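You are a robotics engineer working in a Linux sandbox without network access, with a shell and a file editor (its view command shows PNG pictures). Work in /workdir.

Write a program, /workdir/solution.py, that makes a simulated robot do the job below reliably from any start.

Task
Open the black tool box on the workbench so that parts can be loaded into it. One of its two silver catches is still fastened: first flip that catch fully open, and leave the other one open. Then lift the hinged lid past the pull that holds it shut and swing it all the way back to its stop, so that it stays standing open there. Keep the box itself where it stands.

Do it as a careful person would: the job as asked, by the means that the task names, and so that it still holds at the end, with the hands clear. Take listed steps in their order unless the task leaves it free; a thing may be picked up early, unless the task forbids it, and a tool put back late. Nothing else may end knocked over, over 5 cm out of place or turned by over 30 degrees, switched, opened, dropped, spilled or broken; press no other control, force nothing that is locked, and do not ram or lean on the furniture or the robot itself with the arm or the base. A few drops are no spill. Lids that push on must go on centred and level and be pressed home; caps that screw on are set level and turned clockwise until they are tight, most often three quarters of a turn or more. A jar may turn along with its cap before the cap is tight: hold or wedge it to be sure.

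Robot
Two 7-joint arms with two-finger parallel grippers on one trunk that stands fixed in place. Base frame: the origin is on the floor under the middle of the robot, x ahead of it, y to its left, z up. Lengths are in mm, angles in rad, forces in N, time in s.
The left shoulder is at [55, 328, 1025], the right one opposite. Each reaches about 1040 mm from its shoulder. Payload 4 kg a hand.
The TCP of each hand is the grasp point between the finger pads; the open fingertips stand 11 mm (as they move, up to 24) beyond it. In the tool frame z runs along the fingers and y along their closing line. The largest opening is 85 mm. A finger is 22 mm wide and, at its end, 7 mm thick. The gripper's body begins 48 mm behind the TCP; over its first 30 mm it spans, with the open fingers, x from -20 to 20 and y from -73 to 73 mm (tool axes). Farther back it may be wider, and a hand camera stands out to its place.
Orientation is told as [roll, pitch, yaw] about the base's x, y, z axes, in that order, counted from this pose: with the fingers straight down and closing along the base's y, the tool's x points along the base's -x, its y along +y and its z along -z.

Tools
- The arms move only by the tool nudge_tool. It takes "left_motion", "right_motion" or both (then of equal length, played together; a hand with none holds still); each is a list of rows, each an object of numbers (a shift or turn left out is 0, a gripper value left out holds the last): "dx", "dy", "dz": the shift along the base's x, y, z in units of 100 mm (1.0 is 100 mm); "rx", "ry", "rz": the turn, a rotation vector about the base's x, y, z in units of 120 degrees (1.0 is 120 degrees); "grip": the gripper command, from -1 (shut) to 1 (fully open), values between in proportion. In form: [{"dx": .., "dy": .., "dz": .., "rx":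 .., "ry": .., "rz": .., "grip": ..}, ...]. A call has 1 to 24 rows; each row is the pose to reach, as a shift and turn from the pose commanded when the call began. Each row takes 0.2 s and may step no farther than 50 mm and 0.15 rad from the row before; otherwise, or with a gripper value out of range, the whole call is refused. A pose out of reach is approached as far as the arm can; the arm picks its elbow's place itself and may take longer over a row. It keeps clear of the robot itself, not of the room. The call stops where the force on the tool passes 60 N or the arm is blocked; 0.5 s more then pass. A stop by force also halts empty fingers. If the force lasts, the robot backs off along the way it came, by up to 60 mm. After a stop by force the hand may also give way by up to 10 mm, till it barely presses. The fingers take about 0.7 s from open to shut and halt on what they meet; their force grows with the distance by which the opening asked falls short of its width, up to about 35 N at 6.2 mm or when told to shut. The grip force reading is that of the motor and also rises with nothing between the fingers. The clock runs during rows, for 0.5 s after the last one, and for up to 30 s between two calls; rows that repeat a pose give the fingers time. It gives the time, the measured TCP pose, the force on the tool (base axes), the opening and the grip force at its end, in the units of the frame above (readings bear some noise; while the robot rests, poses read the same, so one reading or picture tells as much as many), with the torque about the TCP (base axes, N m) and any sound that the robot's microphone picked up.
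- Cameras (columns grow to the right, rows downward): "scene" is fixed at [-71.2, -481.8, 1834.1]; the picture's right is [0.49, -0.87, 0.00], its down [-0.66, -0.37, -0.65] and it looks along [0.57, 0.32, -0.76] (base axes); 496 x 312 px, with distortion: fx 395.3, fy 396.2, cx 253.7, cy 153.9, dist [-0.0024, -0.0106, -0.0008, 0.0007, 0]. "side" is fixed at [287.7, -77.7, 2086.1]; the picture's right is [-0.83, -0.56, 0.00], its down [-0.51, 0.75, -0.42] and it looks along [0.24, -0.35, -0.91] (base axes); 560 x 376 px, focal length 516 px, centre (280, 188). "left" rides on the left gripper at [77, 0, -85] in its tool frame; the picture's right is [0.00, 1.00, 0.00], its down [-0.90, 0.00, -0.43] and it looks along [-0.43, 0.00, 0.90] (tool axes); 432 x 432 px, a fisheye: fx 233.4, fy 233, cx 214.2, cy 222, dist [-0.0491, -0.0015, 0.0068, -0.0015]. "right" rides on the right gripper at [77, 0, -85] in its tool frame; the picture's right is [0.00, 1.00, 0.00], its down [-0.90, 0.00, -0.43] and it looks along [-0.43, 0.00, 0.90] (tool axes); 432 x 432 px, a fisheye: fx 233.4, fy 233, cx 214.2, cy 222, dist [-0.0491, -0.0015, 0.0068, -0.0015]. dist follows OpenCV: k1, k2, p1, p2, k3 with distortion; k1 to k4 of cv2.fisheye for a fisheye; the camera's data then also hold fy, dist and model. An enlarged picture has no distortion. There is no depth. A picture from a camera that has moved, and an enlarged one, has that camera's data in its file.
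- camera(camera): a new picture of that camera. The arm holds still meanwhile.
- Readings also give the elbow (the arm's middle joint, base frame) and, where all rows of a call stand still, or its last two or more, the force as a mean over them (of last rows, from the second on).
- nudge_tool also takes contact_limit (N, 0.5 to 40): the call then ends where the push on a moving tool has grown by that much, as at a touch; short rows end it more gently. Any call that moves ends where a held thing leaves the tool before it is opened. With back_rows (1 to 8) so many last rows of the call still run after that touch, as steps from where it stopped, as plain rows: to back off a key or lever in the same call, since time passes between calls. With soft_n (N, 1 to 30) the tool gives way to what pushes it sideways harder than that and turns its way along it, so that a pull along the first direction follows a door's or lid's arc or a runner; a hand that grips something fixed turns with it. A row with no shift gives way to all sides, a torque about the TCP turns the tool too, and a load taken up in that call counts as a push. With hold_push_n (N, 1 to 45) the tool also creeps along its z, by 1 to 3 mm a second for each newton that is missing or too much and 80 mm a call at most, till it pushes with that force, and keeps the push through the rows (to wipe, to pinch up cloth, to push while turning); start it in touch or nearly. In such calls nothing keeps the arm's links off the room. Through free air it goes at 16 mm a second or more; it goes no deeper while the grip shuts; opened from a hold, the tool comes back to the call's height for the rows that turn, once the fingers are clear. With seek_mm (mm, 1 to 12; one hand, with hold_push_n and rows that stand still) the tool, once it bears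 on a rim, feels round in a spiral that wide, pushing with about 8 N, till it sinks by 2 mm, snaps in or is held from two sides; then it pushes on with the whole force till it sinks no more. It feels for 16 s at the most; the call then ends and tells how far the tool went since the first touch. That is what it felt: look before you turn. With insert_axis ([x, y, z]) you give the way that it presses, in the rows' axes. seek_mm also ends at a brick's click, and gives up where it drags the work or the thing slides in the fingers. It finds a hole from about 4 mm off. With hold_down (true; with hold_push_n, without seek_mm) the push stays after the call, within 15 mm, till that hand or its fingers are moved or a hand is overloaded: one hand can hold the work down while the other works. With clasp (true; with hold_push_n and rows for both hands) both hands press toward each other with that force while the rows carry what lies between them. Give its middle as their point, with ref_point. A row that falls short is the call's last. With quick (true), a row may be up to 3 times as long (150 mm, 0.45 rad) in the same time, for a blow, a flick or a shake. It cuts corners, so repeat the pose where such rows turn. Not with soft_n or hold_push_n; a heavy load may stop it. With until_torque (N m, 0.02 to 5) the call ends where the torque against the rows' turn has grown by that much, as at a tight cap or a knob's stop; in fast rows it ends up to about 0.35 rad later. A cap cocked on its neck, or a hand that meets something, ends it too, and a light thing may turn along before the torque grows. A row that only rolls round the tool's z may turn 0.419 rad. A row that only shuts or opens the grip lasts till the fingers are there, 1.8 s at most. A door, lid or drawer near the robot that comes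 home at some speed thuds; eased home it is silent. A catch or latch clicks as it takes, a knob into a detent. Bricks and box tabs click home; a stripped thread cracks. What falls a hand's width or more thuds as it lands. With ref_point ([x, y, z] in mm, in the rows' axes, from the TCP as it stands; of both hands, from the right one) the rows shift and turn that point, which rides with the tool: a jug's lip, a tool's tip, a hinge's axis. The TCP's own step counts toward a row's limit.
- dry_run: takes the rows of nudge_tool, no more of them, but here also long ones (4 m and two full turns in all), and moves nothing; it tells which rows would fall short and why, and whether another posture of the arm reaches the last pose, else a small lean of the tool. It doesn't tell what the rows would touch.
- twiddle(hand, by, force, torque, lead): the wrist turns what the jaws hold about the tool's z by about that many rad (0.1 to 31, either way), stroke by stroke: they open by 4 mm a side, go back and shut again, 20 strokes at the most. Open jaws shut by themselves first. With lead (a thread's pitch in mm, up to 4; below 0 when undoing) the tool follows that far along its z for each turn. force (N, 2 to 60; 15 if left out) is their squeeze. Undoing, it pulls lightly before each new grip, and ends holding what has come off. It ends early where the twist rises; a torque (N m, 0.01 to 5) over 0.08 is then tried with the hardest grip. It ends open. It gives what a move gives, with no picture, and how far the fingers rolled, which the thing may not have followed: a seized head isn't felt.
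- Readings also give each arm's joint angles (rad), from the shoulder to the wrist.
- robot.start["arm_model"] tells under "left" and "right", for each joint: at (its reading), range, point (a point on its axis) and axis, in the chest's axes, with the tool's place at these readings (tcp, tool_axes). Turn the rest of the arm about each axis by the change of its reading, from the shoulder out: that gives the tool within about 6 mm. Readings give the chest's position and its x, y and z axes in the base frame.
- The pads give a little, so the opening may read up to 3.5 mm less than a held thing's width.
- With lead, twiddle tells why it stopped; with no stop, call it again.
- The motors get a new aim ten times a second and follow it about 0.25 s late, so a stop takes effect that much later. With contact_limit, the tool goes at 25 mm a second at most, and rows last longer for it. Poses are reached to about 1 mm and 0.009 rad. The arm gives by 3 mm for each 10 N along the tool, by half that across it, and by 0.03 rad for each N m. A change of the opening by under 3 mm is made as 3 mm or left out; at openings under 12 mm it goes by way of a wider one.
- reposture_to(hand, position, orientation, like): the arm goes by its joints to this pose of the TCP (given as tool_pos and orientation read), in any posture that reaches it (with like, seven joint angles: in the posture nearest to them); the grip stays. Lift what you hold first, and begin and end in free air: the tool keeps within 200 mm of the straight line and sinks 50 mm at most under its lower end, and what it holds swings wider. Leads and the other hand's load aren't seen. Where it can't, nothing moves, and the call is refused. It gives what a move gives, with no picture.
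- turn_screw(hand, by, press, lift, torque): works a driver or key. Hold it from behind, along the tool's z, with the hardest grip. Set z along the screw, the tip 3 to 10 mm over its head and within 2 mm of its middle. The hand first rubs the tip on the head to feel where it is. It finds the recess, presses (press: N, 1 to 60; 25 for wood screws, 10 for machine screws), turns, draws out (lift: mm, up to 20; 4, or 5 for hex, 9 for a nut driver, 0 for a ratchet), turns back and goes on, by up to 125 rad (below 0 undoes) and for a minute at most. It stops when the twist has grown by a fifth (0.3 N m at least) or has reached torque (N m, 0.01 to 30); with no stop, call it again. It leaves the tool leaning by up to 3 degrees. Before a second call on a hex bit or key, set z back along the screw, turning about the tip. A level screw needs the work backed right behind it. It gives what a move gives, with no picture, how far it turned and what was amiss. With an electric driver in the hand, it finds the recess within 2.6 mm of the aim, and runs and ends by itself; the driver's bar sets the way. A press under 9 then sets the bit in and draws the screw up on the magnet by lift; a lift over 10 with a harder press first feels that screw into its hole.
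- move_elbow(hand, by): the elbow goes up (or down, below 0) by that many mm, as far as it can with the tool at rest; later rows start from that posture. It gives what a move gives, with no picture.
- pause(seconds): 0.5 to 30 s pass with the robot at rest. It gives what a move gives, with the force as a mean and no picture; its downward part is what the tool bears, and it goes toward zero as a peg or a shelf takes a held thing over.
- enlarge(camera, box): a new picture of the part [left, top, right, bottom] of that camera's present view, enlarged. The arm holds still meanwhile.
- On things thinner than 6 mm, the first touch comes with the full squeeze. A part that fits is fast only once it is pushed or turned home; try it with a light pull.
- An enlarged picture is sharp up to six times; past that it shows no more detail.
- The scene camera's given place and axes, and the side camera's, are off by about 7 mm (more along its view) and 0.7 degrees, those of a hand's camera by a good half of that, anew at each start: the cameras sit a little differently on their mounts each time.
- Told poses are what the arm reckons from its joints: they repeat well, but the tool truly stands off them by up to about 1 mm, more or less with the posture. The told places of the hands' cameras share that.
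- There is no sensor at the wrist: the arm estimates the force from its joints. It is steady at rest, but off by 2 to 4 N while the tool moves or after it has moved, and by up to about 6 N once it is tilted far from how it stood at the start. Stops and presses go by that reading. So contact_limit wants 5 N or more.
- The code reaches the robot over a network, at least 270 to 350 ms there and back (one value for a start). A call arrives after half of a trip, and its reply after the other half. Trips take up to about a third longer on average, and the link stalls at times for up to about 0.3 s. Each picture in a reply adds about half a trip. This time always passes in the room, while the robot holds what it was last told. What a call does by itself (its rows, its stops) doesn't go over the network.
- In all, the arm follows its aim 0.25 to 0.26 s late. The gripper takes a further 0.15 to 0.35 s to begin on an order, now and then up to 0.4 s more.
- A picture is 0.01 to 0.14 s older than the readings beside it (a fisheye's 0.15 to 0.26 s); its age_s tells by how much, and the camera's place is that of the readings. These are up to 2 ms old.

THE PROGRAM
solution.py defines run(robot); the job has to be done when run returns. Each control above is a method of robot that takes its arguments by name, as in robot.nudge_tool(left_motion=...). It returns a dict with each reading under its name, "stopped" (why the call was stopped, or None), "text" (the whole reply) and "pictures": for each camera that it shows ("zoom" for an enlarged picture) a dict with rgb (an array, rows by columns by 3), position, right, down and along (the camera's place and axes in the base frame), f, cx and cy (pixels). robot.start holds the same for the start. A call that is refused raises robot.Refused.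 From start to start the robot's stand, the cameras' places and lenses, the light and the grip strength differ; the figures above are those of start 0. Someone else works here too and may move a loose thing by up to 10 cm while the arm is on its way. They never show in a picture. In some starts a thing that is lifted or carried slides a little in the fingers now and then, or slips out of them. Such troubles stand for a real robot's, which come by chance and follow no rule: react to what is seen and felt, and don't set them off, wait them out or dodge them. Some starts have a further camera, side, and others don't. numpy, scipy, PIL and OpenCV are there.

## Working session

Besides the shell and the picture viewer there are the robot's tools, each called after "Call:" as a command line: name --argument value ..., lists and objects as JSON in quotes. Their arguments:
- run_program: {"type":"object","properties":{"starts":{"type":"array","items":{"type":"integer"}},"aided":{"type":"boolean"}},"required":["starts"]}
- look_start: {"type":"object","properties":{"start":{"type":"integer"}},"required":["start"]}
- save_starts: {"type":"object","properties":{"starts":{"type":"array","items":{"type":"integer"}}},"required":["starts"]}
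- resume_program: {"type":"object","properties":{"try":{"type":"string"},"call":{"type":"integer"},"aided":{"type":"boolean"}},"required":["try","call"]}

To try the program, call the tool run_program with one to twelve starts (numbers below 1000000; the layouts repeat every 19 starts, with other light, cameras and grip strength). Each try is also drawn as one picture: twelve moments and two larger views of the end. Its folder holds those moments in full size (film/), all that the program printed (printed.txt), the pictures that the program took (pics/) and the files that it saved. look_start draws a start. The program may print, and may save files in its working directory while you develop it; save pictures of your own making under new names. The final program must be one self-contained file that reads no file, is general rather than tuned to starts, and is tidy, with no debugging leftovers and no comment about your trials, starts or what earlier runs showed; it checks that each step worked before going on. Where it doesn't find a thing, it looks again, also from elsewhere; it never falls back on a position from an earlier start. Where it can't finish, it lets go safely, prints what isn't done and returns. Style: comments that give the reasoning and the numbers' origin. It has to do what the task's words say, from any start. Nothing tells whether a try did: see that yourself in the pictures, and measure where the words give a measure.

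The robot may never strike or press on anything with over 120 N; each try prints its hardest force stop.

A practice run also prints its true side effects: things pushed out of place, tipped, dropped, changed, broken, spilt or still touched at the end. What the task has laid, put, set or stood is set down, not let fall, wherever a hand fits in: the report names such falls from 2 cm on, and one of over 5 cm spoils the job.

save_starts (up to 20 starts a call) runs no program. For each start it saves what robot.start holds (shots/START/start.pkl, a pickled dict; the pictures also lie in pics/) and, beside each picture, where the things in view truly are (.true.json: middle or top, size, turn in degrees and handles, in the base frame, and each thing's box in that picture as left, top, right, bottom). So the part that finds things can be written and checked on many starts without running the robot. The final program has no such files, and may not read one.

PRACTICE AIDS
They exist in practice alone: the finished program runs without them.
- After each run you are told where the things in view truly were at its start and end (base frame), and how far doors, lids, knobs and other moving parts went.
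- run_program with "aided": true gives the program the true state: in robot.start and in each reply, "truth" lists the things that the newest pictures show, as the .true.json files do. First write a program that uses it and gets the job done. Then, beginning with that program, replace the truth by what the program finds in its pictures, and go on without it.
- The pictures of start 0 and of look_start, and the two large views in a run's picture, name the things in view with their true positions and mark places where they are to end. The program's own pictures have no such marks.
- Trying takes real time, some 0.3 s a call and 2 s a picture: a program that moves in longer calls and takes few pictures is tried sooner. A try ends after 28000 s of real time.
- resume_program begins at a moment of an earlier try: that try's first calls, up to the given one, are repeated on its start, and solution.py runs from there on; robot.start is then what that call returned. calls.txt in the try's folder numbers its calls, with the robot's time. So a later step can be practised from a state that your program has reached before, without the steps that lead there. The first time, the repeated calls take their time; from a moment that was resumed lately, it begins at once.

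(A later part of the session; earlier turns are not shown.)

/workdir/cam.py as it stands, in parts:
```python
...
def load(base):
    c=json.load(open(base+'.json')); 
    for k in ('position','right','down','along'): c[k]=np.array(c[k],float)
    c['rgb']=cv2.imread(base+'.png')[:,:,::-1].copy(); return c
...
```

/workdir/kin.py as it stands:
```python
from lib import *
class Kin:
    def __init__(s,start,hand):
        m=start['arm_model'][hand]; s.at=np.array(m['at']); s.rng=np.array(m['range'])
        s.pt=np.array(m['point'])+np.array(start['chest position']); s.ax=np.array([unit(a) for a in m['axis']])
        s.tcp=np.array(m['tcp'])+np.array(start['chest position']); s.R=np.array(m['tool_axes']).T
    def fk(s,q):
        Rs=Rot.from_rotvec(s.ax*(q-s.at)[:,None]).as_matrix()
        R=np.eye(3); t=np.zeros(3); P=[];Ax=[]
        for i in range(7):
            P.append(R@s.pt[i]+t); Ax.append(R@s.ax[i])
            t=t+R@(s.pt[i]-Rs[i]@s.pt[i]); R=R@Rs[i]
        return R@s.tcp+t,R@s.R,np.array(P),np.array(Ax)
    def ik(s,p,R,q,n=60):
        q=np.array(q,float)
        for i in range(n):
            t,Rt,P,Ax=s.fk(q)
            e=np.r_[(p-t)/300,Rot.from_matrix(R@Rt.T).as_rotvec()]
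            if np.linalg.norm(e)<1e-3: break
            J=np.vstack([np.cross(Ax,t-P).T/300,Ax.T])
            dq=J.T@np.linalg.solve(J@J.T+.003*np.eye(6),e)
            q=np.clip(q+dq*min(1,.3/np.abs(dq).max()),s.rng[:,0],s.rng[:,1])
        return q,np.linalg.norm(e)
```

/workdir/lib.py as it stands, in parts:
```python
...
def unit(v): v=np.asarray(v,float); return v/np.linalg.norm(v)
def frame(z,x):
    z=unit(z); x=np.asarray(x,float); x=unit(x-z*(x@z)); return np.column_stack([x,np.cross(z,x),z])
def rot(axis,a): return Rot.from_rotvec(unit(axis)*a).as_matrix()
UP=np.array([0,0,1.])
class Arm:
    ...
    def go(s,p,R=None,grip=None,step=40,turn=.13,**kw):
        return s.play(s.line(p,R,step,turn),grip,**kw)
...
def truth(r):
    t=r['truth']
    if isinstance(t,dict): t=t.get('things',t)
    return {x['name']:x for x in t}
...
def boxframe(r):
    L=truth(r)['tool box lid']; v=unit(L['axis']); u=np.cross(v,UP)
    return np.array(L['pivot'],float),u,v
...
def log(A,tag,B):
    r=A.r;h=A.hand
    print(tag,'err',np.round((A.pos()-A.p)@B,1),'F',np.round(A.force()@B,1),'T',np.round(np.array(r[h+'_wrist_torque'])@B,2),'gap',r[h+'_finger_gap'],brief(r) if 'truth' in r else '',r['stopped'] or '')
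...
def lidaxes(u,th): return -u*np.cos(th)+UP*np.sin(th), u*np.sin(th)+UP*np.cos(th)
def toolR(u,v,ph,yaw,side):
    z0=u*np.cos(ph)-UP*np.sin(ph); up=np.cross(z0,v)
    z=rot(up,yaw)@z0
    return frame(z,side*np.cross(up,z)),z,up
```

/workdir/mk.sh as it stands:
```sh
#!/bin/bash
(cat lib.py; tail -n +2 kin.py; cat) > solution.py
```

View /workdir/v/a.png

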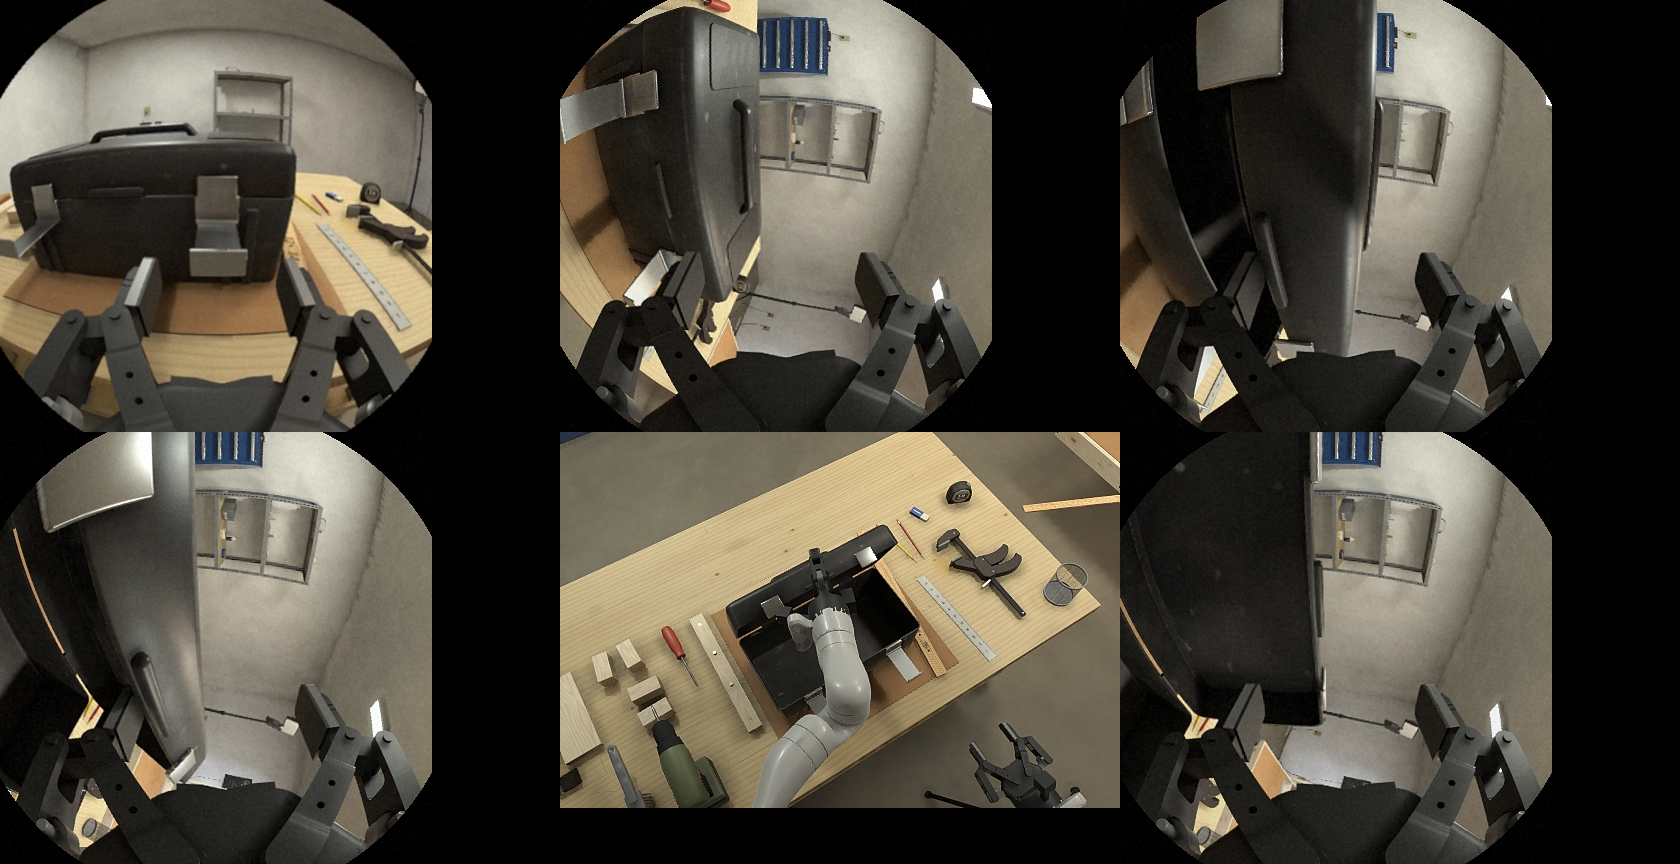

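```bash
cd /workdir; cat > t1.py <<'E'
from kin import *
s=pickle.load(open('shots/2/start.pkl','rb')); K=Kin(s,'right')
v=unit([-1,1,0]);u=np.cross(v,UP);H=np.array([931,209,928.])
P=H-217*u-112*v-28*UP
ph=np.radians(45)
z=u*np.cos(ph)-UP*np.sin(ph); R=frame(z,UP)
g=P+78*UP; p=g-12*z
q=np.array([0.185, 0.962, -0.105, 0.808, -0.464, 0.742, 0.812])
for a in range(0,93,2):
    Q=rot(v,-np.radians(a)); Q2=rot(v,-np.radians(min(a,45)))
    q,e=K.ik(P+Q@(g-P)+Q2@(p-g),Q2@R,q)
    if a%10==2: print(a,np.round(q,2),np.round(K.fk(q)[2][3]))
print('real [-0.576, 1.946, -1.649, 1.527, 0.023, -0.15, 1.93] el [384.2, -555.0, 876.0]')
K=Kin(s,'left');D=np.radians
q=np.array([0.778, 1.117, 0.082, 1.009, -1.744, -1.213, -0.548])
for th in range(0,71,2):
    f,n=lidaxes(u,D(th)); R,z,up=toolR(u,v,D(15),D(-10-min(10,max(0,th-15))),1)
    q,e=K.ik(H+207*f+n+9*z+42.5*up,R,q)
print(np.round(q,2),np.round(K.fk(q)[2][3]),'real [0.459, 0.871, -0.01, 0.892, -1.724, -0.869, -0.14] el [351.0, 192.0, 1296.1]')
E
python3 t1.py; grep -h "lamp" runs/*/film/*.json 2>/dev/null | head -3; ls runs/006_start2/film | head
```

```text
2 [ 0.16  0.94 -0.15  0.88 -0.49  0.67  0.87] [ 397. -281. 1272.]
12 [-0.04  0.93 -0.47  1.15 -0.63  0.35  1.21] [ 395. -350. 1278.]
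22 [-0.31  1.11 -0.97  1.33 -0.63  0.04  1.57] [ 414. -453. 1216.]
32 [-0.47  1.42 -1.35  1.45 -0.39 -0.16  1.75] [ 426. -526. 1093.]
42 [-0.52  1.72 -1.59  1.5  -0.14 -0.2   1.86] [ 416. -547.  967.]
52 [-0.54  1.83 -1.65  1.51 -0.06 -0.18  1.9 ] [ 404. -550.  923.]
62 [-0.56  1.86 -1.64  1.53 -0.04 -0.18  1.91] [ 398. -554.  912.]
72 [-0.57  1.89 -1.64  1.54 -0.03 -0.17  1.92] [ 392. -556.  899.]
82 [-0.58  1.92 -1.64  1.53 -0.01 -0.16  1.93] [ 387. -556.  887.]
92 [-0.58  1.95 -1.65  1.52  0.01 -0.15  1.95] [ 383. -554.  874.]
real [-0.576, 1.946, -1.649, 1.527, 0.023, -0.15, 1.93] el [384.2, -555.0, 876.0]
[ 0.47  0.87  0.02  0.89 -1.75 -0.86 -0.13] [ 349.  188. 1296.] real [0.459, 0.871, -0.01, 0.892, -1.724, -0.869, -0.14] el [351.0, 192.0, 1296.1]
00_0s.png
01_14s.png
02_19s.png
03_30s.png
04_37s.png
05_66s.png
06_72s.png
07_85s.png
08_91s.png
09_103s.png
```

```bash
cd /workdir; cat runs/006_start2/calls.txt | awk '{printf "%s:%s:%s ", $1,$2,$4}'; ./mk.sh <<'E'
def run(robot):
    A=Arm(robot,'left')
    H,u,v=boxframe(robot.start); B=np.column_stack([u,v,UP]); log(A,'start',B)
    D=np.radians
    def pose(th,ph,yaw,a,b,d,w=0,off=0):
        f,n=lidaxes(u,D(th)); R,z,up=toolR(u,v,D(ph),D(yaw),1)
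        return H+a*f+b*n+w*v+(d-11)*z+(42.5-off)*up,R
    A.go(*pose(50,10,-20,207,0,20),step=4); log(A,50,B)
    for th in (56,59,61,63,65,67,69,70,71,72,73,74):
        A.go(*pose(th,8,-20,207,0,20),step=3); log(A,th,B)
        A.go(*pose(th-4,8,-20,207,0,20),step=8); 
        A.r=robot.pause(seconds=3); log(A,'   back',B)
        if truth(A.r)['tool box lid']['now']>90: break
    print(A.r['text'][-300:])
E
```

```text
1:6.2:reposture_to 2:6.5:camera 3:8.3:nudge_tool 4:8.8:camera 5:10.8:nudge_tool 6:11.2:camera 7:13.8:nudge_tool 8:14.8:nudge_tool 9:15.9:nudge_tool 10:17.0:nudge_tool 11:18.1:nudge_tool 12:19.1:nudge_tool 13:20.4:nudge_tool 14:21.6:nudge_tool 15:23.1:nudge_tool 16:24.8:nudge_tool 17:26.1:nudge_tool 18:27.6:nudge_tool 19:29.0:nudge_tool 20:30.4:nudge_tool 21:31.8:nudge_tool 22:33.1:nudge_tool 23:34.2:nudge_tool 24:34.5:camera 25:37.5:nudge_tool 26:38.9:nudge_tool 27:39.2:camera 28:41.5:nudge_tool 29:59.2:reposture_to 30:59.6:camera 31:61.5:nudge_tool 32:63.2:nudge_tool 33:65.6:nudge_tool 34:67.7:nudge_tool 35:69.8:nudge_tool 36:70.1:camera 37:72.1:nudge_tool 38:73.6:nudge_tool 39:75.0:nudge_tool 40:76.9:nudge_tool 41:78.3:nudge_tool 42:79.8:nudge_tool 43:81.6:nudge_tool 44:83.1:nudge_tool 45:84.6:nudge_tool 46:86.4:nudge_tool 47:87.9:nudge_tool 48:89.3:nudge_tool 49:90.8:nudge_tool 50:92.2:nudge_tool 51:93.7:nudge_tool 52:95.2:nudge_tool 53:96.7:nudge_tool 54:98.2:nudge_tool 55:99.6:nudge_tool 56:101.1:nudge_tool 57:102.5:nudge_tool 58:102.9:camera 59:103.4:camera 60:105.3:nudge_tool 61:108.2:pause 62:109.8:nudge_tool 63:112.7:pause 64:114.5:nudge_tool 65:117.3:pause 66:117.7:camera 
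```

Call:
resume_program --try "006_start2" --call 45 --aided true

```text
start 2: the program ran to its end; ended at 152 s after 28 calls; force stops 0; side effects: none; picture: runs/007_start2/film.png
truly, at the start (base frame, mm): tool box right catch middle [857.0, -23.0, 953.0], turned to -0.0 degrees (shut 0.0, open 90.0); tool box lid middle [855.0, 134.0, 970.0], turned to -0.0 degrees (shut 0.0, open 105.0); drill direction switch middle [473.0, 340.0, 964.0], slid to 4.0 (shut -4.0, open 4.0); cordless drill middle [474.0, 347.0, 936.0], turned 45.0 degrees; drill trigger middle [490.0, 362.0, 952.0], slid to -0.0 (shut 0.0, open 9.0); drill chuck middle [542.0, 415.0, 996.0], turned to -0.0 degrees (shut 0.0, open 360.0)
truly, at the end (base frame, mm): tool box right catch middle [845.0, -47.0, 901.0], turned to 90.0 degrees (shut 0.0, open 90.0); tool box lid middle [996.0, 276.0, 1020.0], turned to 105.0 degrees (shut 0.0, open 105.0); tool box middle [876.0, 149.0, 865.0], turned -43.0 degrees; tool box left catch middle [682.0, 108.0, 901.0], turned to 90.0 degrees (shut 0.0, open 90.0); hardboard blank middle [913.0, 155.0, 802.0], turned -135.0 degrees; short video lamp middle [673.0, -645.0, 793.0], turned -135.0 degrees; short compass strip middle [1075.0, 3.0, 807.0], turned -143.0 degrees; stop batten middle [757.0, 403.0, 809.0], turned -135.0 degrees
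truly, parts that move: tool box right catch turns from 0 (shut) to 90 (open) degrees: -0 at the start, -0 to 90 on the way, 90 at the end; tool box lid turns from 0 (shut) to 105 (open) degrees: -0 at the start, -0 to 105 on the way, 105 at the end; drill direction switch slides from -4 (shut) to 4 (open) mm: 4 at the start, 4 to 4 on the way, 4 at the end; drill trigger slides from 0 (shut) to 9 (open) mm: -0 at the start, -0 to -0 on the way, -0 at the end; drill chuck turns from 0 (shut) to 360 (open) degrees: -0 at the start, -0 to -0 on the way, -0 at the end; tool box left catch turns from 0 (shut) to 90 (open) degrees: 90 at the start, 90 to 90 on the way, 90 at the end; spare bar clamp release tab turns from 0 (shut) to 18 (open) degrees: -0 at the start, -0 to -0 on the way, -0 at the end
07 -0.44 -0.3 ] gap 85.0  C=90.0 LC=90.0 L=60.8 hinge=[950 227 928] ax=[-0.73, 0.69, 0.0] piv=[881  -8 900] 
   back err [-0.3 -0.6  0.3] F [ 2.   0.1 -4. ] T [ 0.33 -0.29 -0.21] gap 85.0  C=90.0 LC=90.0 L=56.7 hinge=[950 227 928] ax=[-0.73, 0.69, 0.0] piv=[881  -8 900] 
63 err [-0.4 -0.5  0.5] F [-1.4  1.5 -4.1] T [-0.06 -0.71 -0.36] gap 85.0  C=90.0 LC=90.0 L=62.8 hinge=[950 227 928] ax=[-0.73, 0.69, 0.0] piv=[881  -8 900] 
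   back err [-0.4 -0.7  0.6] F [-0.5 -0.1 -1.8] T [ 0.17 -0.1  -0.04] gap 85.0  C=90.0 LC=90.0 L=58.8 hinge=[950 227 928] ax=[-0.73, 0.69, 0.0] piv=[881  -8 900] 
65 err [-0.3 -0.8  0.5] F [-0.8 -0.8 -2.5] T [ 0.08 -0.29 -0.01] gap 85.0  C=90.0 LC=90.0 L=64.8 hinge=[950 227 928] ax=[-0.73, 0.69, 0.0] piv=[881  -8 900] 
   back err [-0.3 -0.6  0.6] F [-0.1 -0.2 -1. ] T [ 0.34 -0.29 -0.07] gap 85.0  C=90.0 LC=90.0 L=60.8 hinge=[950 227 928] ax=[-0.73, 0.69, 0.0] piv=[881  -8 900] 
67 err [-0.  -0.6  0.9] F [-1.1  0.3 -1.2] T [ 0.04 -0.33 -0.16] gap 85.0  C=90.0 LC=90.0 L=66.9 hinge=[950 227 928] ax=[-0.73, 0.69, 0.0] piv=[881  -8 900] 
   back err [-0.8 -0.7  1.2] F [-0.3  0.8 -0.7] T [ 0.22 -0.37 -0.3 ] gap 85.0  C=90.0 LC=90.0 L=66.9 hinge=[950 227 928] ax=[-0.73, 0.69, 0.0] piv=[881  -8 900] 
69 err [ 0.  -0.8  0.9] F [-2.6  0.9 -1.7] T [ 0.11 -0.35  0.  ] gap 85.0  C=90.0 LC=90.0 L=69.1 hinge=[950 227 928] ax=[-0.73, 0.69, 0.0] piv=[881  -8 900] 
   back err [-0.4 -0.4  1.1] F [-0.  -0.8 -2.4] T [ 0.07 -0.31 -0.05] gap 85.0  C=90.0 LC=90.0 L=69.1 hinge=[950 227 928] ax=[-0.73, 0.69, 0.0] piv=[881  -8 900] 
70 err [-0.8 -1.1  0.7] F [ 1.9 -0.3 -3.6] T [ 0.17 -0.61 -0.33] gap 85.0  C=90.0 LC=90.0 L=69.8 hinge=[950 227 928] ax=[-0.73, 0.69, 0.0] piv=[881  -8 900] 
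   back err [-0.3 -0.5  1. ] F [-0.   1.2  0.1] T [ 0.23 -0.16 -0.29] gap 85.0  C=90.0 LC=90.0 L=69.8 hinge=[950 227 928] ax=[-0.73, 0.69, 0.0] piv=[881  -8 900] 
71 err [-0.7 -0.7  0.5] F [-0.5  0.7 -0.8] T [ 0.11 -0.1   0.01] gap 85.0  C=90.0 LC=90.0 L=74.7 hinge=[950 227 928] ax=[-0.73, 0.69, 0.0] piv=[881  -8 900] 
   back err [-0.3 -0.6  0.8] F [-0.3 -0.3 -1.3] T [ 0.13 -0.47 -0.14] gap 85.0  C=90.0 LC=90.0 L=105.0 hinge=[949 226 928] ax=[-0.73, 0.69, 0.0] piv=[881  -9 900] 
9]
right_wrist_torque: [-0.11, -0.14, 0.32]
right_finger_gap: 64.0
right_gripper_force: 0.1
right_joint angles: [-1.047, 1.491, -1.63, 2.005, -0.211, -0.18, 1.689]
right_elbow: [259.0, -699.0, 1065.0]
chest position: [-0.1, 0.1, 1024.7]
chest axes: [[1.0, 0.0, 0.0], [0.0, 1.0, 0.0], [0.0, 0.0, 1.0]]
```

```bash
cd /workdir; head -7 runs/007_start2/printed.txt | cut -c1-200
```

```text
start err [0. 0. 0.] F [-2.5  0.5 -3.6] T [ 0.   -0.34 -0.34] gap 85.0  C=90.0 LC=90.0 L=42.7 hinge=[949 227 928] ax=[-0.73, 0.69, 0.0] piv=[881  -8 900] 
50 err [-0.3 -0.5  0. ] F [-2.1  1.5 -3.6] T [-0.06 -0.52 -0.34] gap 85.0  C=90.0 LC=90.0 L=49.6 hinge=[950 227 928] ax=[-0.73, 0.69, 0.0] piv=[881  -8 900] 
56 err [-0.4 -1.   0.5] F [ 0.6 -0.5 -4.2] T [-0.04 -0.54 -0.22] gap 85.0  C=90.0 LC=90.0 L=55.7 hinge=[950 227 928] ax=[-0.73, 0.69, 0.0] piv=[881  -8 900] 
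   back err [-0.6 -0.9  0.3] F [-1.2  1.7 -2.3] T [ 0.21 -0.46 -0.12] gap 85.0  C=90.0 LC=90.0 L=51.7 hinge=[950 227 928] ax=[-0.73, 0.69, 0.0] piv=[881  -8 900] 
59 err [ 0.1 -0.5  0.8] F [ 1.1  0.5 -4. ] T [-0.12 -0.47 -0.18] gap 85.0  C=90.0 LC=90.0 L=58.8 hinge=[950 227 928] ax=[-0.73, 0.69, 0.0] piv=[881  -8 900] 
   back err [-0.4 -0.6  0.4] F [ 2.5  0.1 -2.8] T [ 0.3  -0.54 -0.3 ] gap 85.0  C=90.0 LC=90.0 L=54.8 hinge=[950 227 928] ax=[-0.73, 0.69, 0.0] piv=[881  -8 900] 
61 err [ 0.4 -0.7  0.3] F [ 1.1  1.3 -3. ] T [ 0.07 -0.44 -0.3 ] gap 85.0  C=90.0 LC=90.0 L=60.8 hinge=[950 227 928] ax=[-0.73, 0.69, 0.0] piv=[881  -8 900] 
```

```bash
cd /workdir; cat > p_head.py <<'E'
import numpy as np
import cv2
from scipy.spatial import ConvexHull
from scipy.spatial.transform import Rotation

DEG = np.pi / 180
U, V, W = np.eye(3)
SIDE = {"left": 1, "right": -1}
OTHER = {"left": "right", "right": "left"}
TOOL_DOWN = np.diag([-1.0, 1.0, -1.0])

CATCH_PIVOT = np.array([-217.0, 112.0, -28.0])
CATCH_WIDTH = 40.0
LIP_UNDERSIDE = 3.0
FRONT = -210.0
RIM_INSIDE = -207.0
LID_DRAFT = 6 * DEG
LID_BALANCE = 68 * DEG
LID_STOP = 105 * DEG
LID_AJAR = 12 * DEG
BENCH = -128.0

def unit(a):
    return a / np.linalg.norm(a, axis=-1, keepdims=True)


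def turn(axis, angle):
    return Rotation.from_rotvec(np.asarray(axis, float) * angle).as_matrix()


def rotvec(matrix):
    return Rotation.from_matrix(matrix).as_rotvec()


class Box:
    def __init__(self, pose):
        self.pose = np.array(pose, float)
        self.origin = self.pose[:3]
        self.axes = turn(W, self.pose[3])

    def to_base(self, points):
        return self.origin + points @ self.axes.T

    def from_base(self, points):
        return (points - self.origin) @ self.axes

    def place(self, path):
        return [(self.to_base(p), self.axes @ r) for p, r in path]
E
cat > p_paths.py <<'E'


def attitude(pitch, yaw=0.0, camera_side=0):
    lean = turn(V, pitch)
    up = lean @ W
    z = turn(up, yaw) @ lean @ U
    x = camera_side * np.cross(up, z) if camera_side else up
    return np.column_stack([x, np.cross(z, x), z])


def backed(pose, by, rise=0.0):
    return pose[0] - by * pose[1][:, 2] + rise * W, pose[1]


class CatchMoves:
    def __init__(self, side, pitch):
        pivot = CATCH_PIVOT * [1, side, 1]
        r = attitude(pitch)
        p = pivot + [11.0, 0, 76.0] - 22.5 * r[:, 2] - 11 * r[:, 0]
        self.grasp = (p, r)
        self.far, self.mid, self.near = (backed(self.grasp, d) for d in (190, 110, 40))
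        pinch = pivot + [1.0, 0, 80.0]
        self.arc = []
        for angle in np.linspace(0, 91, 38)[1:] * DEG:
            follow = turn(V, -min(angle, 32 * DEG))
            self.arc.append((pivot + turn(V, -angle) @ (pinch - pivot) + follow @ (p - pinch), follow @ r))
        self.clear = backed(self.arc[-1], 25, 45)
        self.route = [self.far, self.near, self.grasp] + self.arc[2::3] + [self.clear, self.mid, self.far]


class LipMoves:
    def __init__(self, side, pitch, yaw):
        r = attitude(pitch, -side * yaw)
        corner = np.array([FRONT - 0.5 - 7 * np.sin(yaw), 12.0 * side, LIP_UNDERSIDE])
        offset = -24 * r[:, 2] - 11 * r[:, 0]
        self.under = (corner - 7 * W + offset, r)
        self.far, self.mid, self.near = backed(self.under, 170, 130), backed(self.under, 100, 70), backed(self.under, 35, 0)
        self.arc = [(turn(V, a) @ corner + offset, r) for a in np.linspace(0, LID_AJAR, 13)]
        self.clear = backed(self.arc[-1], 50, -15)
        self.park = (self.far[0] + 130 * side * V, r)
        self.route = [self.far, self.mid, self.near, self.under, self.arc[-1], self.clear, self.park]


class LidMoves:
    def __init__(self, side, along, yaw):
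        self.side, self.along, self.yaw = side, along, yaw
        self.inside = backed(self.under_rim(LID_AJAR), 0, -12)
        self.near = backed(self.inside, 70)
        self.far = backed(self.inside, 170, 130)
        self.take = [self.under_rim(a) for a in (LID_AJAR, LID_AJAR + 6 * DEG)]
        angles = np.r_[np.arange(20, 62, 2) * DEG, np.linspace(62 * DEG, LID_BALANCE, 9)]
        self.swing = [self.under_rim(a) for a in angles]
        self.arc = self.carry(LID_BALANCE)
        self.clear = backed(self.arc[-1], 110, 20)
        self.route = [self.far, self.near, self.inside] + self.swing[::4] + self.arc[::4] + [self.arc[-1], self.clear]

    def under_rim(self, angle):
        pitch = 20 * DEG
        r = attitude(pitch, -self.side * self.yaw, self.side)
        rim = turn(V, angle) @ [RIM_INSIDE, self.side * self.along, 0]
        return rim + 9 * r[:, 2] + 42.5 * turn(V, pitch) @ W, r

    def astride(self, angle):
        r = attitude(angle - 90 * DEG + LID_DRAFT, -self.side * self.yaw, self.side)
        rim = turn(V, angle) @ [(RIM_INSIDE + FRONT) / 2, self.side * self.along, 0]
        return rim - 6 * r[:, 2], r

    def carry(self, start):
        return [self.astride(a) for a in np.linspace(start, LID_STOP - 1 * DEG, 24)]
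E
cat > p_arm.py <<'E'


class Kinematics:
    def __init__(self, start, hand):
        model = start["arm_model"][hand]
        chest, axes = np.array(start["chest position"]), np.array(start["chest axes"])
        self.at, self.limits = np.array(model["at"]), np.array(model["range"])
        self.points = chest + np.array(model["point"]) @ axes
        self.axes = unit(np.array(model["axis"]) @ axes)
        self.tcp = chest + np.array(model["tcp"]) @ axes
        self.tool = (np.array(model["tool_axes"]) @ axes).T

    def forward(self, q):
        r = np.tile(np.eye(3), (len(q), 1, 1))
        t = np.zeros((len(q), 3))
        points, axes = [], []
        for i in range(7):
            points.append(r @ self.points[i] + t)
            axes.append(r @ self.axes[i])
            r = r @ turn(self.axes[i], q[:, i, None] - self.at[i])
            t = points[-1] - r @ self.points[i]
        return r @ self.tcp + t, r @ self.tool, np.stack(points, 1), np.stack(axes, 1)

    def solve(self, pose, q, steps):
        for _ in range(steps):
            tcp, r, points, axes = self.forward(q)
            error = np.hstack([(pose[0] - tcp) / 300, rotvec(pose[1] @ r.transpose(0, 2, 1))])
            jt = np.concatenate([np.cross(axes, tcp[:, None] - points) / 300, axes], 2)
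            normal = jt.transpose(0, 2, 1) @ jt + 0.002 * np.eye(6)
            dq = (jt @ np.linalg.solve(normal, error[..., None]))[..., 0]
            dq /= np.maximum(1, np.abs(dq).max(1, keepdims=True) / 0.4)
            q = np.clip(q + dq, *self.limits.T)
        return q, np.linalg.norm(error, axis=1), points


def subdivide(start, path, step, swing):
    poses = []
    for p, r in path:
        shift, spin = p - start[0], rotvec(r @ start[1].T)
        n = int(np.ceil(max(np.linalg.norm(shift) / step, np.linalg.norm(spin) / swing, 1e-6)))
        poses += [(start[0] + shift * k / n, turn(spin, k / n) @ start[1]) for k in range(1, n + 1)]
        start = (p, r)
    return poses


class Hand:
    def __init__(self, robot, name):
        self.robot, self.name, self.side = robot, name, SIDE[name]
        self.kinematics = Kinematics(robot.start, name)
        self.reply = robot.start
        self.aim = self.pose()

    def read(self, what):
        return np.array(self.reply[self.name + what])

    def pose(self):
        return self.read("_tool_pos"), Rotation.from_euler("xyz", self.read("_orientation")).as_matrix() @ TOOL_DOWN

    def rows(self, poses, **extra):
        rows = []
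        for p, r in poses:
            values = np.r_[(p - self.aim[0]) / 100, rotvec(r @ self.aim[1].T) / (120 * DEG)]
            rows.append(dict(zip(("dx", "dy", "dz", "rx", "ry", "rz"), values.tolist()), **extra))
        return {self.name + "_motion": rows}

    def move(self, path, step=30.0, **options):
        poses = subdivide(self.aim, path, step, min(0.12, step / 60))
        for i in range(0, len(poses), 24):
            part = poses[i:i + 24]
            self.reply = self.robot.nudge_tool(**self.rows(part), **options)
            self.aim = part[-1]
            if self.reply["stopped"] or np.linalg.norm(self.pose()[0] - self.aim[0]) > 12:
                self.aim = self.pose()
                return False
        return True

    def grip(self, gap):
        self.reply = self.robot.nudge_tool(**self.rows([self.aim] * 3, grip=gap / 42.5 - 1))
        return float(self.read("_finger_gap"))

    def rate(self, box, route):
        kin = self.kinematics
        poses = box.place(route)
        poses = poses[:1] + subdivide(poses[0], poses[1:], 40, 0.15)
        seeds = np.random.default_rng(0).uniform(*(0.7 * kin.limits.T), (80, 7))
        first, error, _ = kin.solve(poses[0], seeds, 30)
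        first = q = first[error < 0.003]
        if not len(q):
            return np.inf, None
        worst, travel = np.zeros(len(q)), np.zeros(len(q))
        for pose in poses:
            last = q
            q, error, points = kin.solve(pose, q, 4)
            travel += np.abs(q - last).sum(1)
            margin = np.minimum(q - kin.limits[:, 0], kin.limits[:, 1] - q)
            margin[:, 3] = np.minimum(margin[:, 3], q[:, 3] - 0.3)
            cost = 4 * np.exp(-margin / 0.2).sum(1) + np.where(error > 0.01, np.inf, 0)
            shoulder, elbow, wrist = points[:, 1], points[:, 3], points[:, 5]
            cost += np.maximum(0, shoulder[:, 2] + 250 - elbow[:, 2]) / 100
            limb = box.from_base(np.linspace(elbow, wrist, 5))
            room = np.max([-340 - limb[..., 0], 330 - np.abs(limb[..., 1]), limb[..., 2] - BENCH - 240], 0)
            cost += np.maximum(0, 130 - room.min(0)) / 25
            worst = np.maximum(worst, cost)
        total = worst + 0.15 * travel + 0.15 * np.abs(first - self.read("_joint angles"))[:, :6].sum(1)
        return total.min(), first[total.argmin()]

    def choose(self, box, options):
        rated = [(*self.rate(box, moves.route), moves) for moves in options]
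        return min(rated, key=lambda entry: entry[0])

    def take_posture(self, pose, joints):
        orientation = Rotation.from_matrix(pose[1] @ TOOL_DOWN).as_euler("xyz")
        self.reply = self.robot.reposture_to(hand=self.name, position=pose[0].tolist(),
                                             orientation=orientation.tolist(), like=joints.tolist())
        self.aim = pose


def catch_options(side):
    return [CatchMoves(side, pitch * DEG) for pitch in (38, 45, 55, 65)]


def lip_options(hand):
    return [LipMoves(hand.side, 22 * DEG, yaw * DEG) for yaw in (0, 15, 30)]


def lid_options(hand):
    return [LidMoves(hand.side, along, yaw * DEG) for along, yaw in ((160, 0), (160, 12), (160, 25), (62, 12), (62, 25))]
E
cat > t2.py <<'E'
exec(open('p_head.py').read()+open('p_paths.py').read()+open('p_arm.py').read())
import pickle,time
class Rb: pass
for s,pose in ((0,[706,-460,928,0]),(1,[895,174,928,45*DEG]),(2,[931,209,928,45*DEG])):
    rb=Rb(); rb.start=pickle.load(open(f'shots/{s}/start.pkl','rb')); box=Box(pose)
    for h in ('left','right'):
        H=Hand(rb,h); t=time.time()
        for nm,opts in (('catchR',catch_options(-1)),('catchL',catch_options(1)),('lip',lip_options(H)),('lid',lid_options(H))):
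            r=[H.rate(box,o.route) for o in opts]; b=min(r,key=lambda e:e[0])
            print(s,h,nm,np.round([e[0] for e in r],1),None if b[1] is None else np.round(b[1],2),None if b[1] is None else H.kinematics.forward(b[1][None])[2][0,3].round())
        print(round(time.time()-t,1),'s')
E
python3 t2.py
```

```text
0 left catchR [inf inf inf inf] None None
0 left catchL [7.3 inf inf inf] [ 1.66  1.11  0.94  0.31  0.04  1.61 -1.25] [  35.  -47. 1209.]
0 left lip [inf 4.3 2.9] [ 1.31  0.68 -0.36  1.43 -1.44 -1.07  0.98] [ 132.   78. 1354.]
0 left lid [inf 8.2 7.1 inf inf] [-0.94 -0.94 -1.47  1.64 -0.77  0.36 -1.9 ] [-153.   59. 1266.]
1.8 s
0 right catchR [6.8 6.9 6.4 5.1] [-2.07  0.35 -1.66  1.53  0.16  1.24  0.46] [ -18. -446. 1422.]
0 right catchL [inf inf inf inf] [ 2.   -0.94  0.07  2.46  0.94  1.9  -1.77] [ 205. -637. 1273.]
0 right lip [inf 5.4 2.9] [-1.88  0.44 -0.5   1.89  2.24 -1.53 -1.05] [   0. -496. 1407.]
0 right lid [3.9 3.8 6.3 4.1 2.7] [-1.78  0.33 -0.46  1.78 -1.06  1.55  0.36] [  26. -459. 1424.]
2.4 s
1 left catchR [inf inf inf inf] None None
1 left catchL [2.9 2.5 2.8 6.4] [ 0.97  0.74  0.04  0.83  0.75  1.69 -1.68] [ 224.   99. 1336.]
1 left lip [inf 1.6 2.1] [ 1.1   0.77 -0.02  1.13  1.22  1.5  -2.  ] [ 198.   73. 1328.]
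1 left lid [3.6 4.6 6.4 3.8 3.8] [ 1.18  0.65  0.25  1.15 -2.1  -1.65 -0.26] [ 163.   95. 1358.]
1.9 s
1 right catchR [3.2 3.1 2.7 inf] [ 0.43  0.67  0.78  0.89 -0.95  1.36  0.96] [ 302. -227. 1353.]
1 right catchL [3.4 2.9 2.3 1.9] [ 0.39  0.57 -0.37  0.83  0.15  1.34  0.12] [ 269. -251. 1381.]
1 right lip [1.9 1.5 8.3] [-0.04  0.5   0.16  1.63 -1.47  1.15  1.93] [ 263. -344. 1393.]
1 right lid [inf inf inf inf inf] [ 2.84 -1.64  0.32  1.39  2.05  1.52 -1.5 ] [ 463. -448.  998.]
2.5 s
2 left catchR [inf inf inf inf] None None
2 left catchL [2.8 2.4 2.7 8.7] [ 0.9   0.72  0.07  0.86  0.74  1.61 -1.62] [ 236.  116. 1341.]
2 left lip [19.5  1.6  2.2] [ 1.07  0.73  0.09  1.2   1.18  1.37 -1.98] [ 200.   85. 1337.]
2 left lid [3.4 4.6 6.5 3.8 4.3] [ 1.2   0.64  0.44  1.2  -2.17 -1.49 -0.21] [ 159.   96. 1360.]
1.6 s
2 right catchR [3.4 3.1 5.1 inf] [ 0.52  0.67  0.89  1.15 -1.23  1.18  1.21] [ 294. -205. 1352.]
2 right catchL [2.8 2.3 1.9 3.3] [ 0.28  0.49 -0.45  1.13  0.14  0.96  0.12] [ 250. -281. 1397.]
2 right lip [1.7 1.6 inf] [ 0.09  0.57  0.25  1.52 -1.52  1.14  1.87] [ 289. -315. 1378.]
2 right lid [inf inf inf inf inf] [ 2.87 -1.59  0.43  1.25  2.03  1.39 -1.48] [ 467. -436. 1018.]
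2.3 s
```

```bash
cd /workdir && ls && cat p_head.py && cat p_paths.py
```

```text
cam.py
kin.py
lib.py
mk.sh
mont.py
p_arm.py
p_head.py
p_paths.py
pics
runs
shots
solution.py
start0
t1.py
t2.py
v
import numpy as np
import cv2
from scipy.spatial import ConvexHull
from scipy.spatial.transform import Rotation

DEG = np.pi / 180
U, V, W = np.eye(3)
SIDE = {"left": 1, "right": -1}
OTHER = {"left": "right", "right": "left"}
TOOL_DOWN = np.diag([-1.0, 1.0, -1.0])

CATCH_PIVOT = np.array([-217.0, 112.0, -28.0])
CATCH_WIDTH = 40.0
LIP_UNDERSIDE = 3.0
FRONT = -210.0
RIM_INSIDE = -207.0
LID_DRAFT = 6 * DEG
LID_BALANCE = 68 * DEG
LID_STOP = 105 * DEG
LID_AJAR = 12 * DEG
BENCH = -128.0

def unit(a):
    return a / np.linalg.norm(a, axis=-1, keepdims=True)


def turn(axis, angle):
    return Rotation.from_rotvec(np.asarray(axis, float) * angle).as_matrix()


def rotvec(matrix):
    return Rotation.from_matrix(matrix).as_rotvec()


class Box:
    def __init__(self, pose):
        self.pose = np.array(pose, float)
        self.origin = self.pose[:3]
        self.axes = turn(W, self.pose[3])

    def to_base(self, points):
        return self.origin + points @ self.axes.T

    def from_base(self, points):
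        return (points - self.origin) @ self.axes

    def place(self, path):
        return [(self.to_base(p), self.axes @ r) for p, r in path]


def attitude(pitch, yaw=0.0, camera_side=0):
    lean = turn(V, pitch)
    up = lean @ W
    z = turn(up, yaw) @ lean @ U
    x = camera_side * np.cross(up, z) if camera_side else up
    return np.column_stack([x, np.cross(z, x), z])


def backed(pose, by, rise=0.0):
    return pose[0] - by * pose[1][:, 2] + rise * W, pose[1]


class CatchMoves:
    def __init__(self, side, pitch):
        pivot = CATCH_PIVOT * [1, side, 1]
        r = attitude(pitch)
        p = pivot + [11.0, 0, 76.0] - 22.5 * r[:, 2] - 11 * r[:, 0]
        self.grasp = (p, r)
        self.far, self.mid, self.near = (backed(self.grasp, d) for d in (190, 110, 40))
        pinch = pivot + [1.0, 0, 80.0]
        self.arc = []
        for angle in np.linspace(0, 91, 38)[1:] * DEG:
            follow = turn(V, -min(angle, 32 * DEG))
            self.arc.append((pivot + turn(V, -angle) @ (pinch - pivot) + follow @ (p - pinch), follow @ r))
        self.clear = backed(self.arc[-1], 25, 45)
        self.route = [self.far, self.near, self.grasp] + self.arc[2::3] + [self.clear, self.mid, self.far]


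class LipMoves:
    def __init__(self, side, pitch, yaw):
        r = attitude(pitch, -side * yaw)
        corner = np.array([FRONT - 0.5 - 7 * np.sin(yaw), 12.0 * side, LIP_UNDERSIDE])
        offset = -24 * r[:, 2] - 11 * r[:, 0]
        self.under = (corner - 7 * W + offset, r)
        self.far, self.mid, self.near = backed(self.under, 170, 130), backed(self.under, 100, 70), backed(self.under, 35, 0)
        self.arc = [(turn(V, a) @ corner + offset, r) for a in np.linspace(0, LID_AJAR, 13)]
        self.clear = backed(self.arc[-1], 50, -15)
        self.park = (self.far[0] + 130 * side * V, r)
        self.route = [self.far, self.mid, self.near, self.under, self.arc[-1], self.clear, self.park]


class LidMoves:
    def __init__(self, side, along, yaw):
        self.side, self.along, self.yaw = side, along, yaw
        self.inside = backed(self.under_rim(LID_AJAR), 0, -12)
        self.near = backed(self.inside, 70)
        self.far = backed(self.inside, 170, 130)
        self.take = [self.under_rim(a) for a in (LID_AJAR, LID_AJAR + 6 * DEG)]
        angles = np.r_[np.arange(20, 62, 2) * DEG, np.linspace(62 * DEG, LID_BALANCE, 9)]
        self.swing = [self.under_rim(a) for a in angles]
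        self.arc = self.carry(LID_BALANCE)
        self.clear = backed(self.arc[-1], 110, 20)
        self.route = [self.far, self.near, self.inside] + self.swing[::4] + self.arc[::4] + [self.arc[-1], self.clear]

    def under_rim(self, angle):
        pitch = 20 * DEG
        r = attitude(pitch, -self.side * self.yaw, self.side)
        rim = turn(V, angle) @ [RIM_INSIDE, self.side * self.along, 0]
        return rim + 9 * r[:, 2] + 42.5 * turn(V, pitch) @ W, r

    def astride(self, angle):
        r = attitude(angle - 90 * DEG + LID_DRAFT, -self.side * self.yaw, self.side)
        rim = turn(V, angle) @ [(RIM_INSIDE + FRONT) / 2, self.side * self.along, 0]
        return rim - 6 * r[:, 2], r

    def carry(self, start):
        return [self.astride(a) for a in np.linspace(start, LID_STOP - 1 * DEG, 24)]
```

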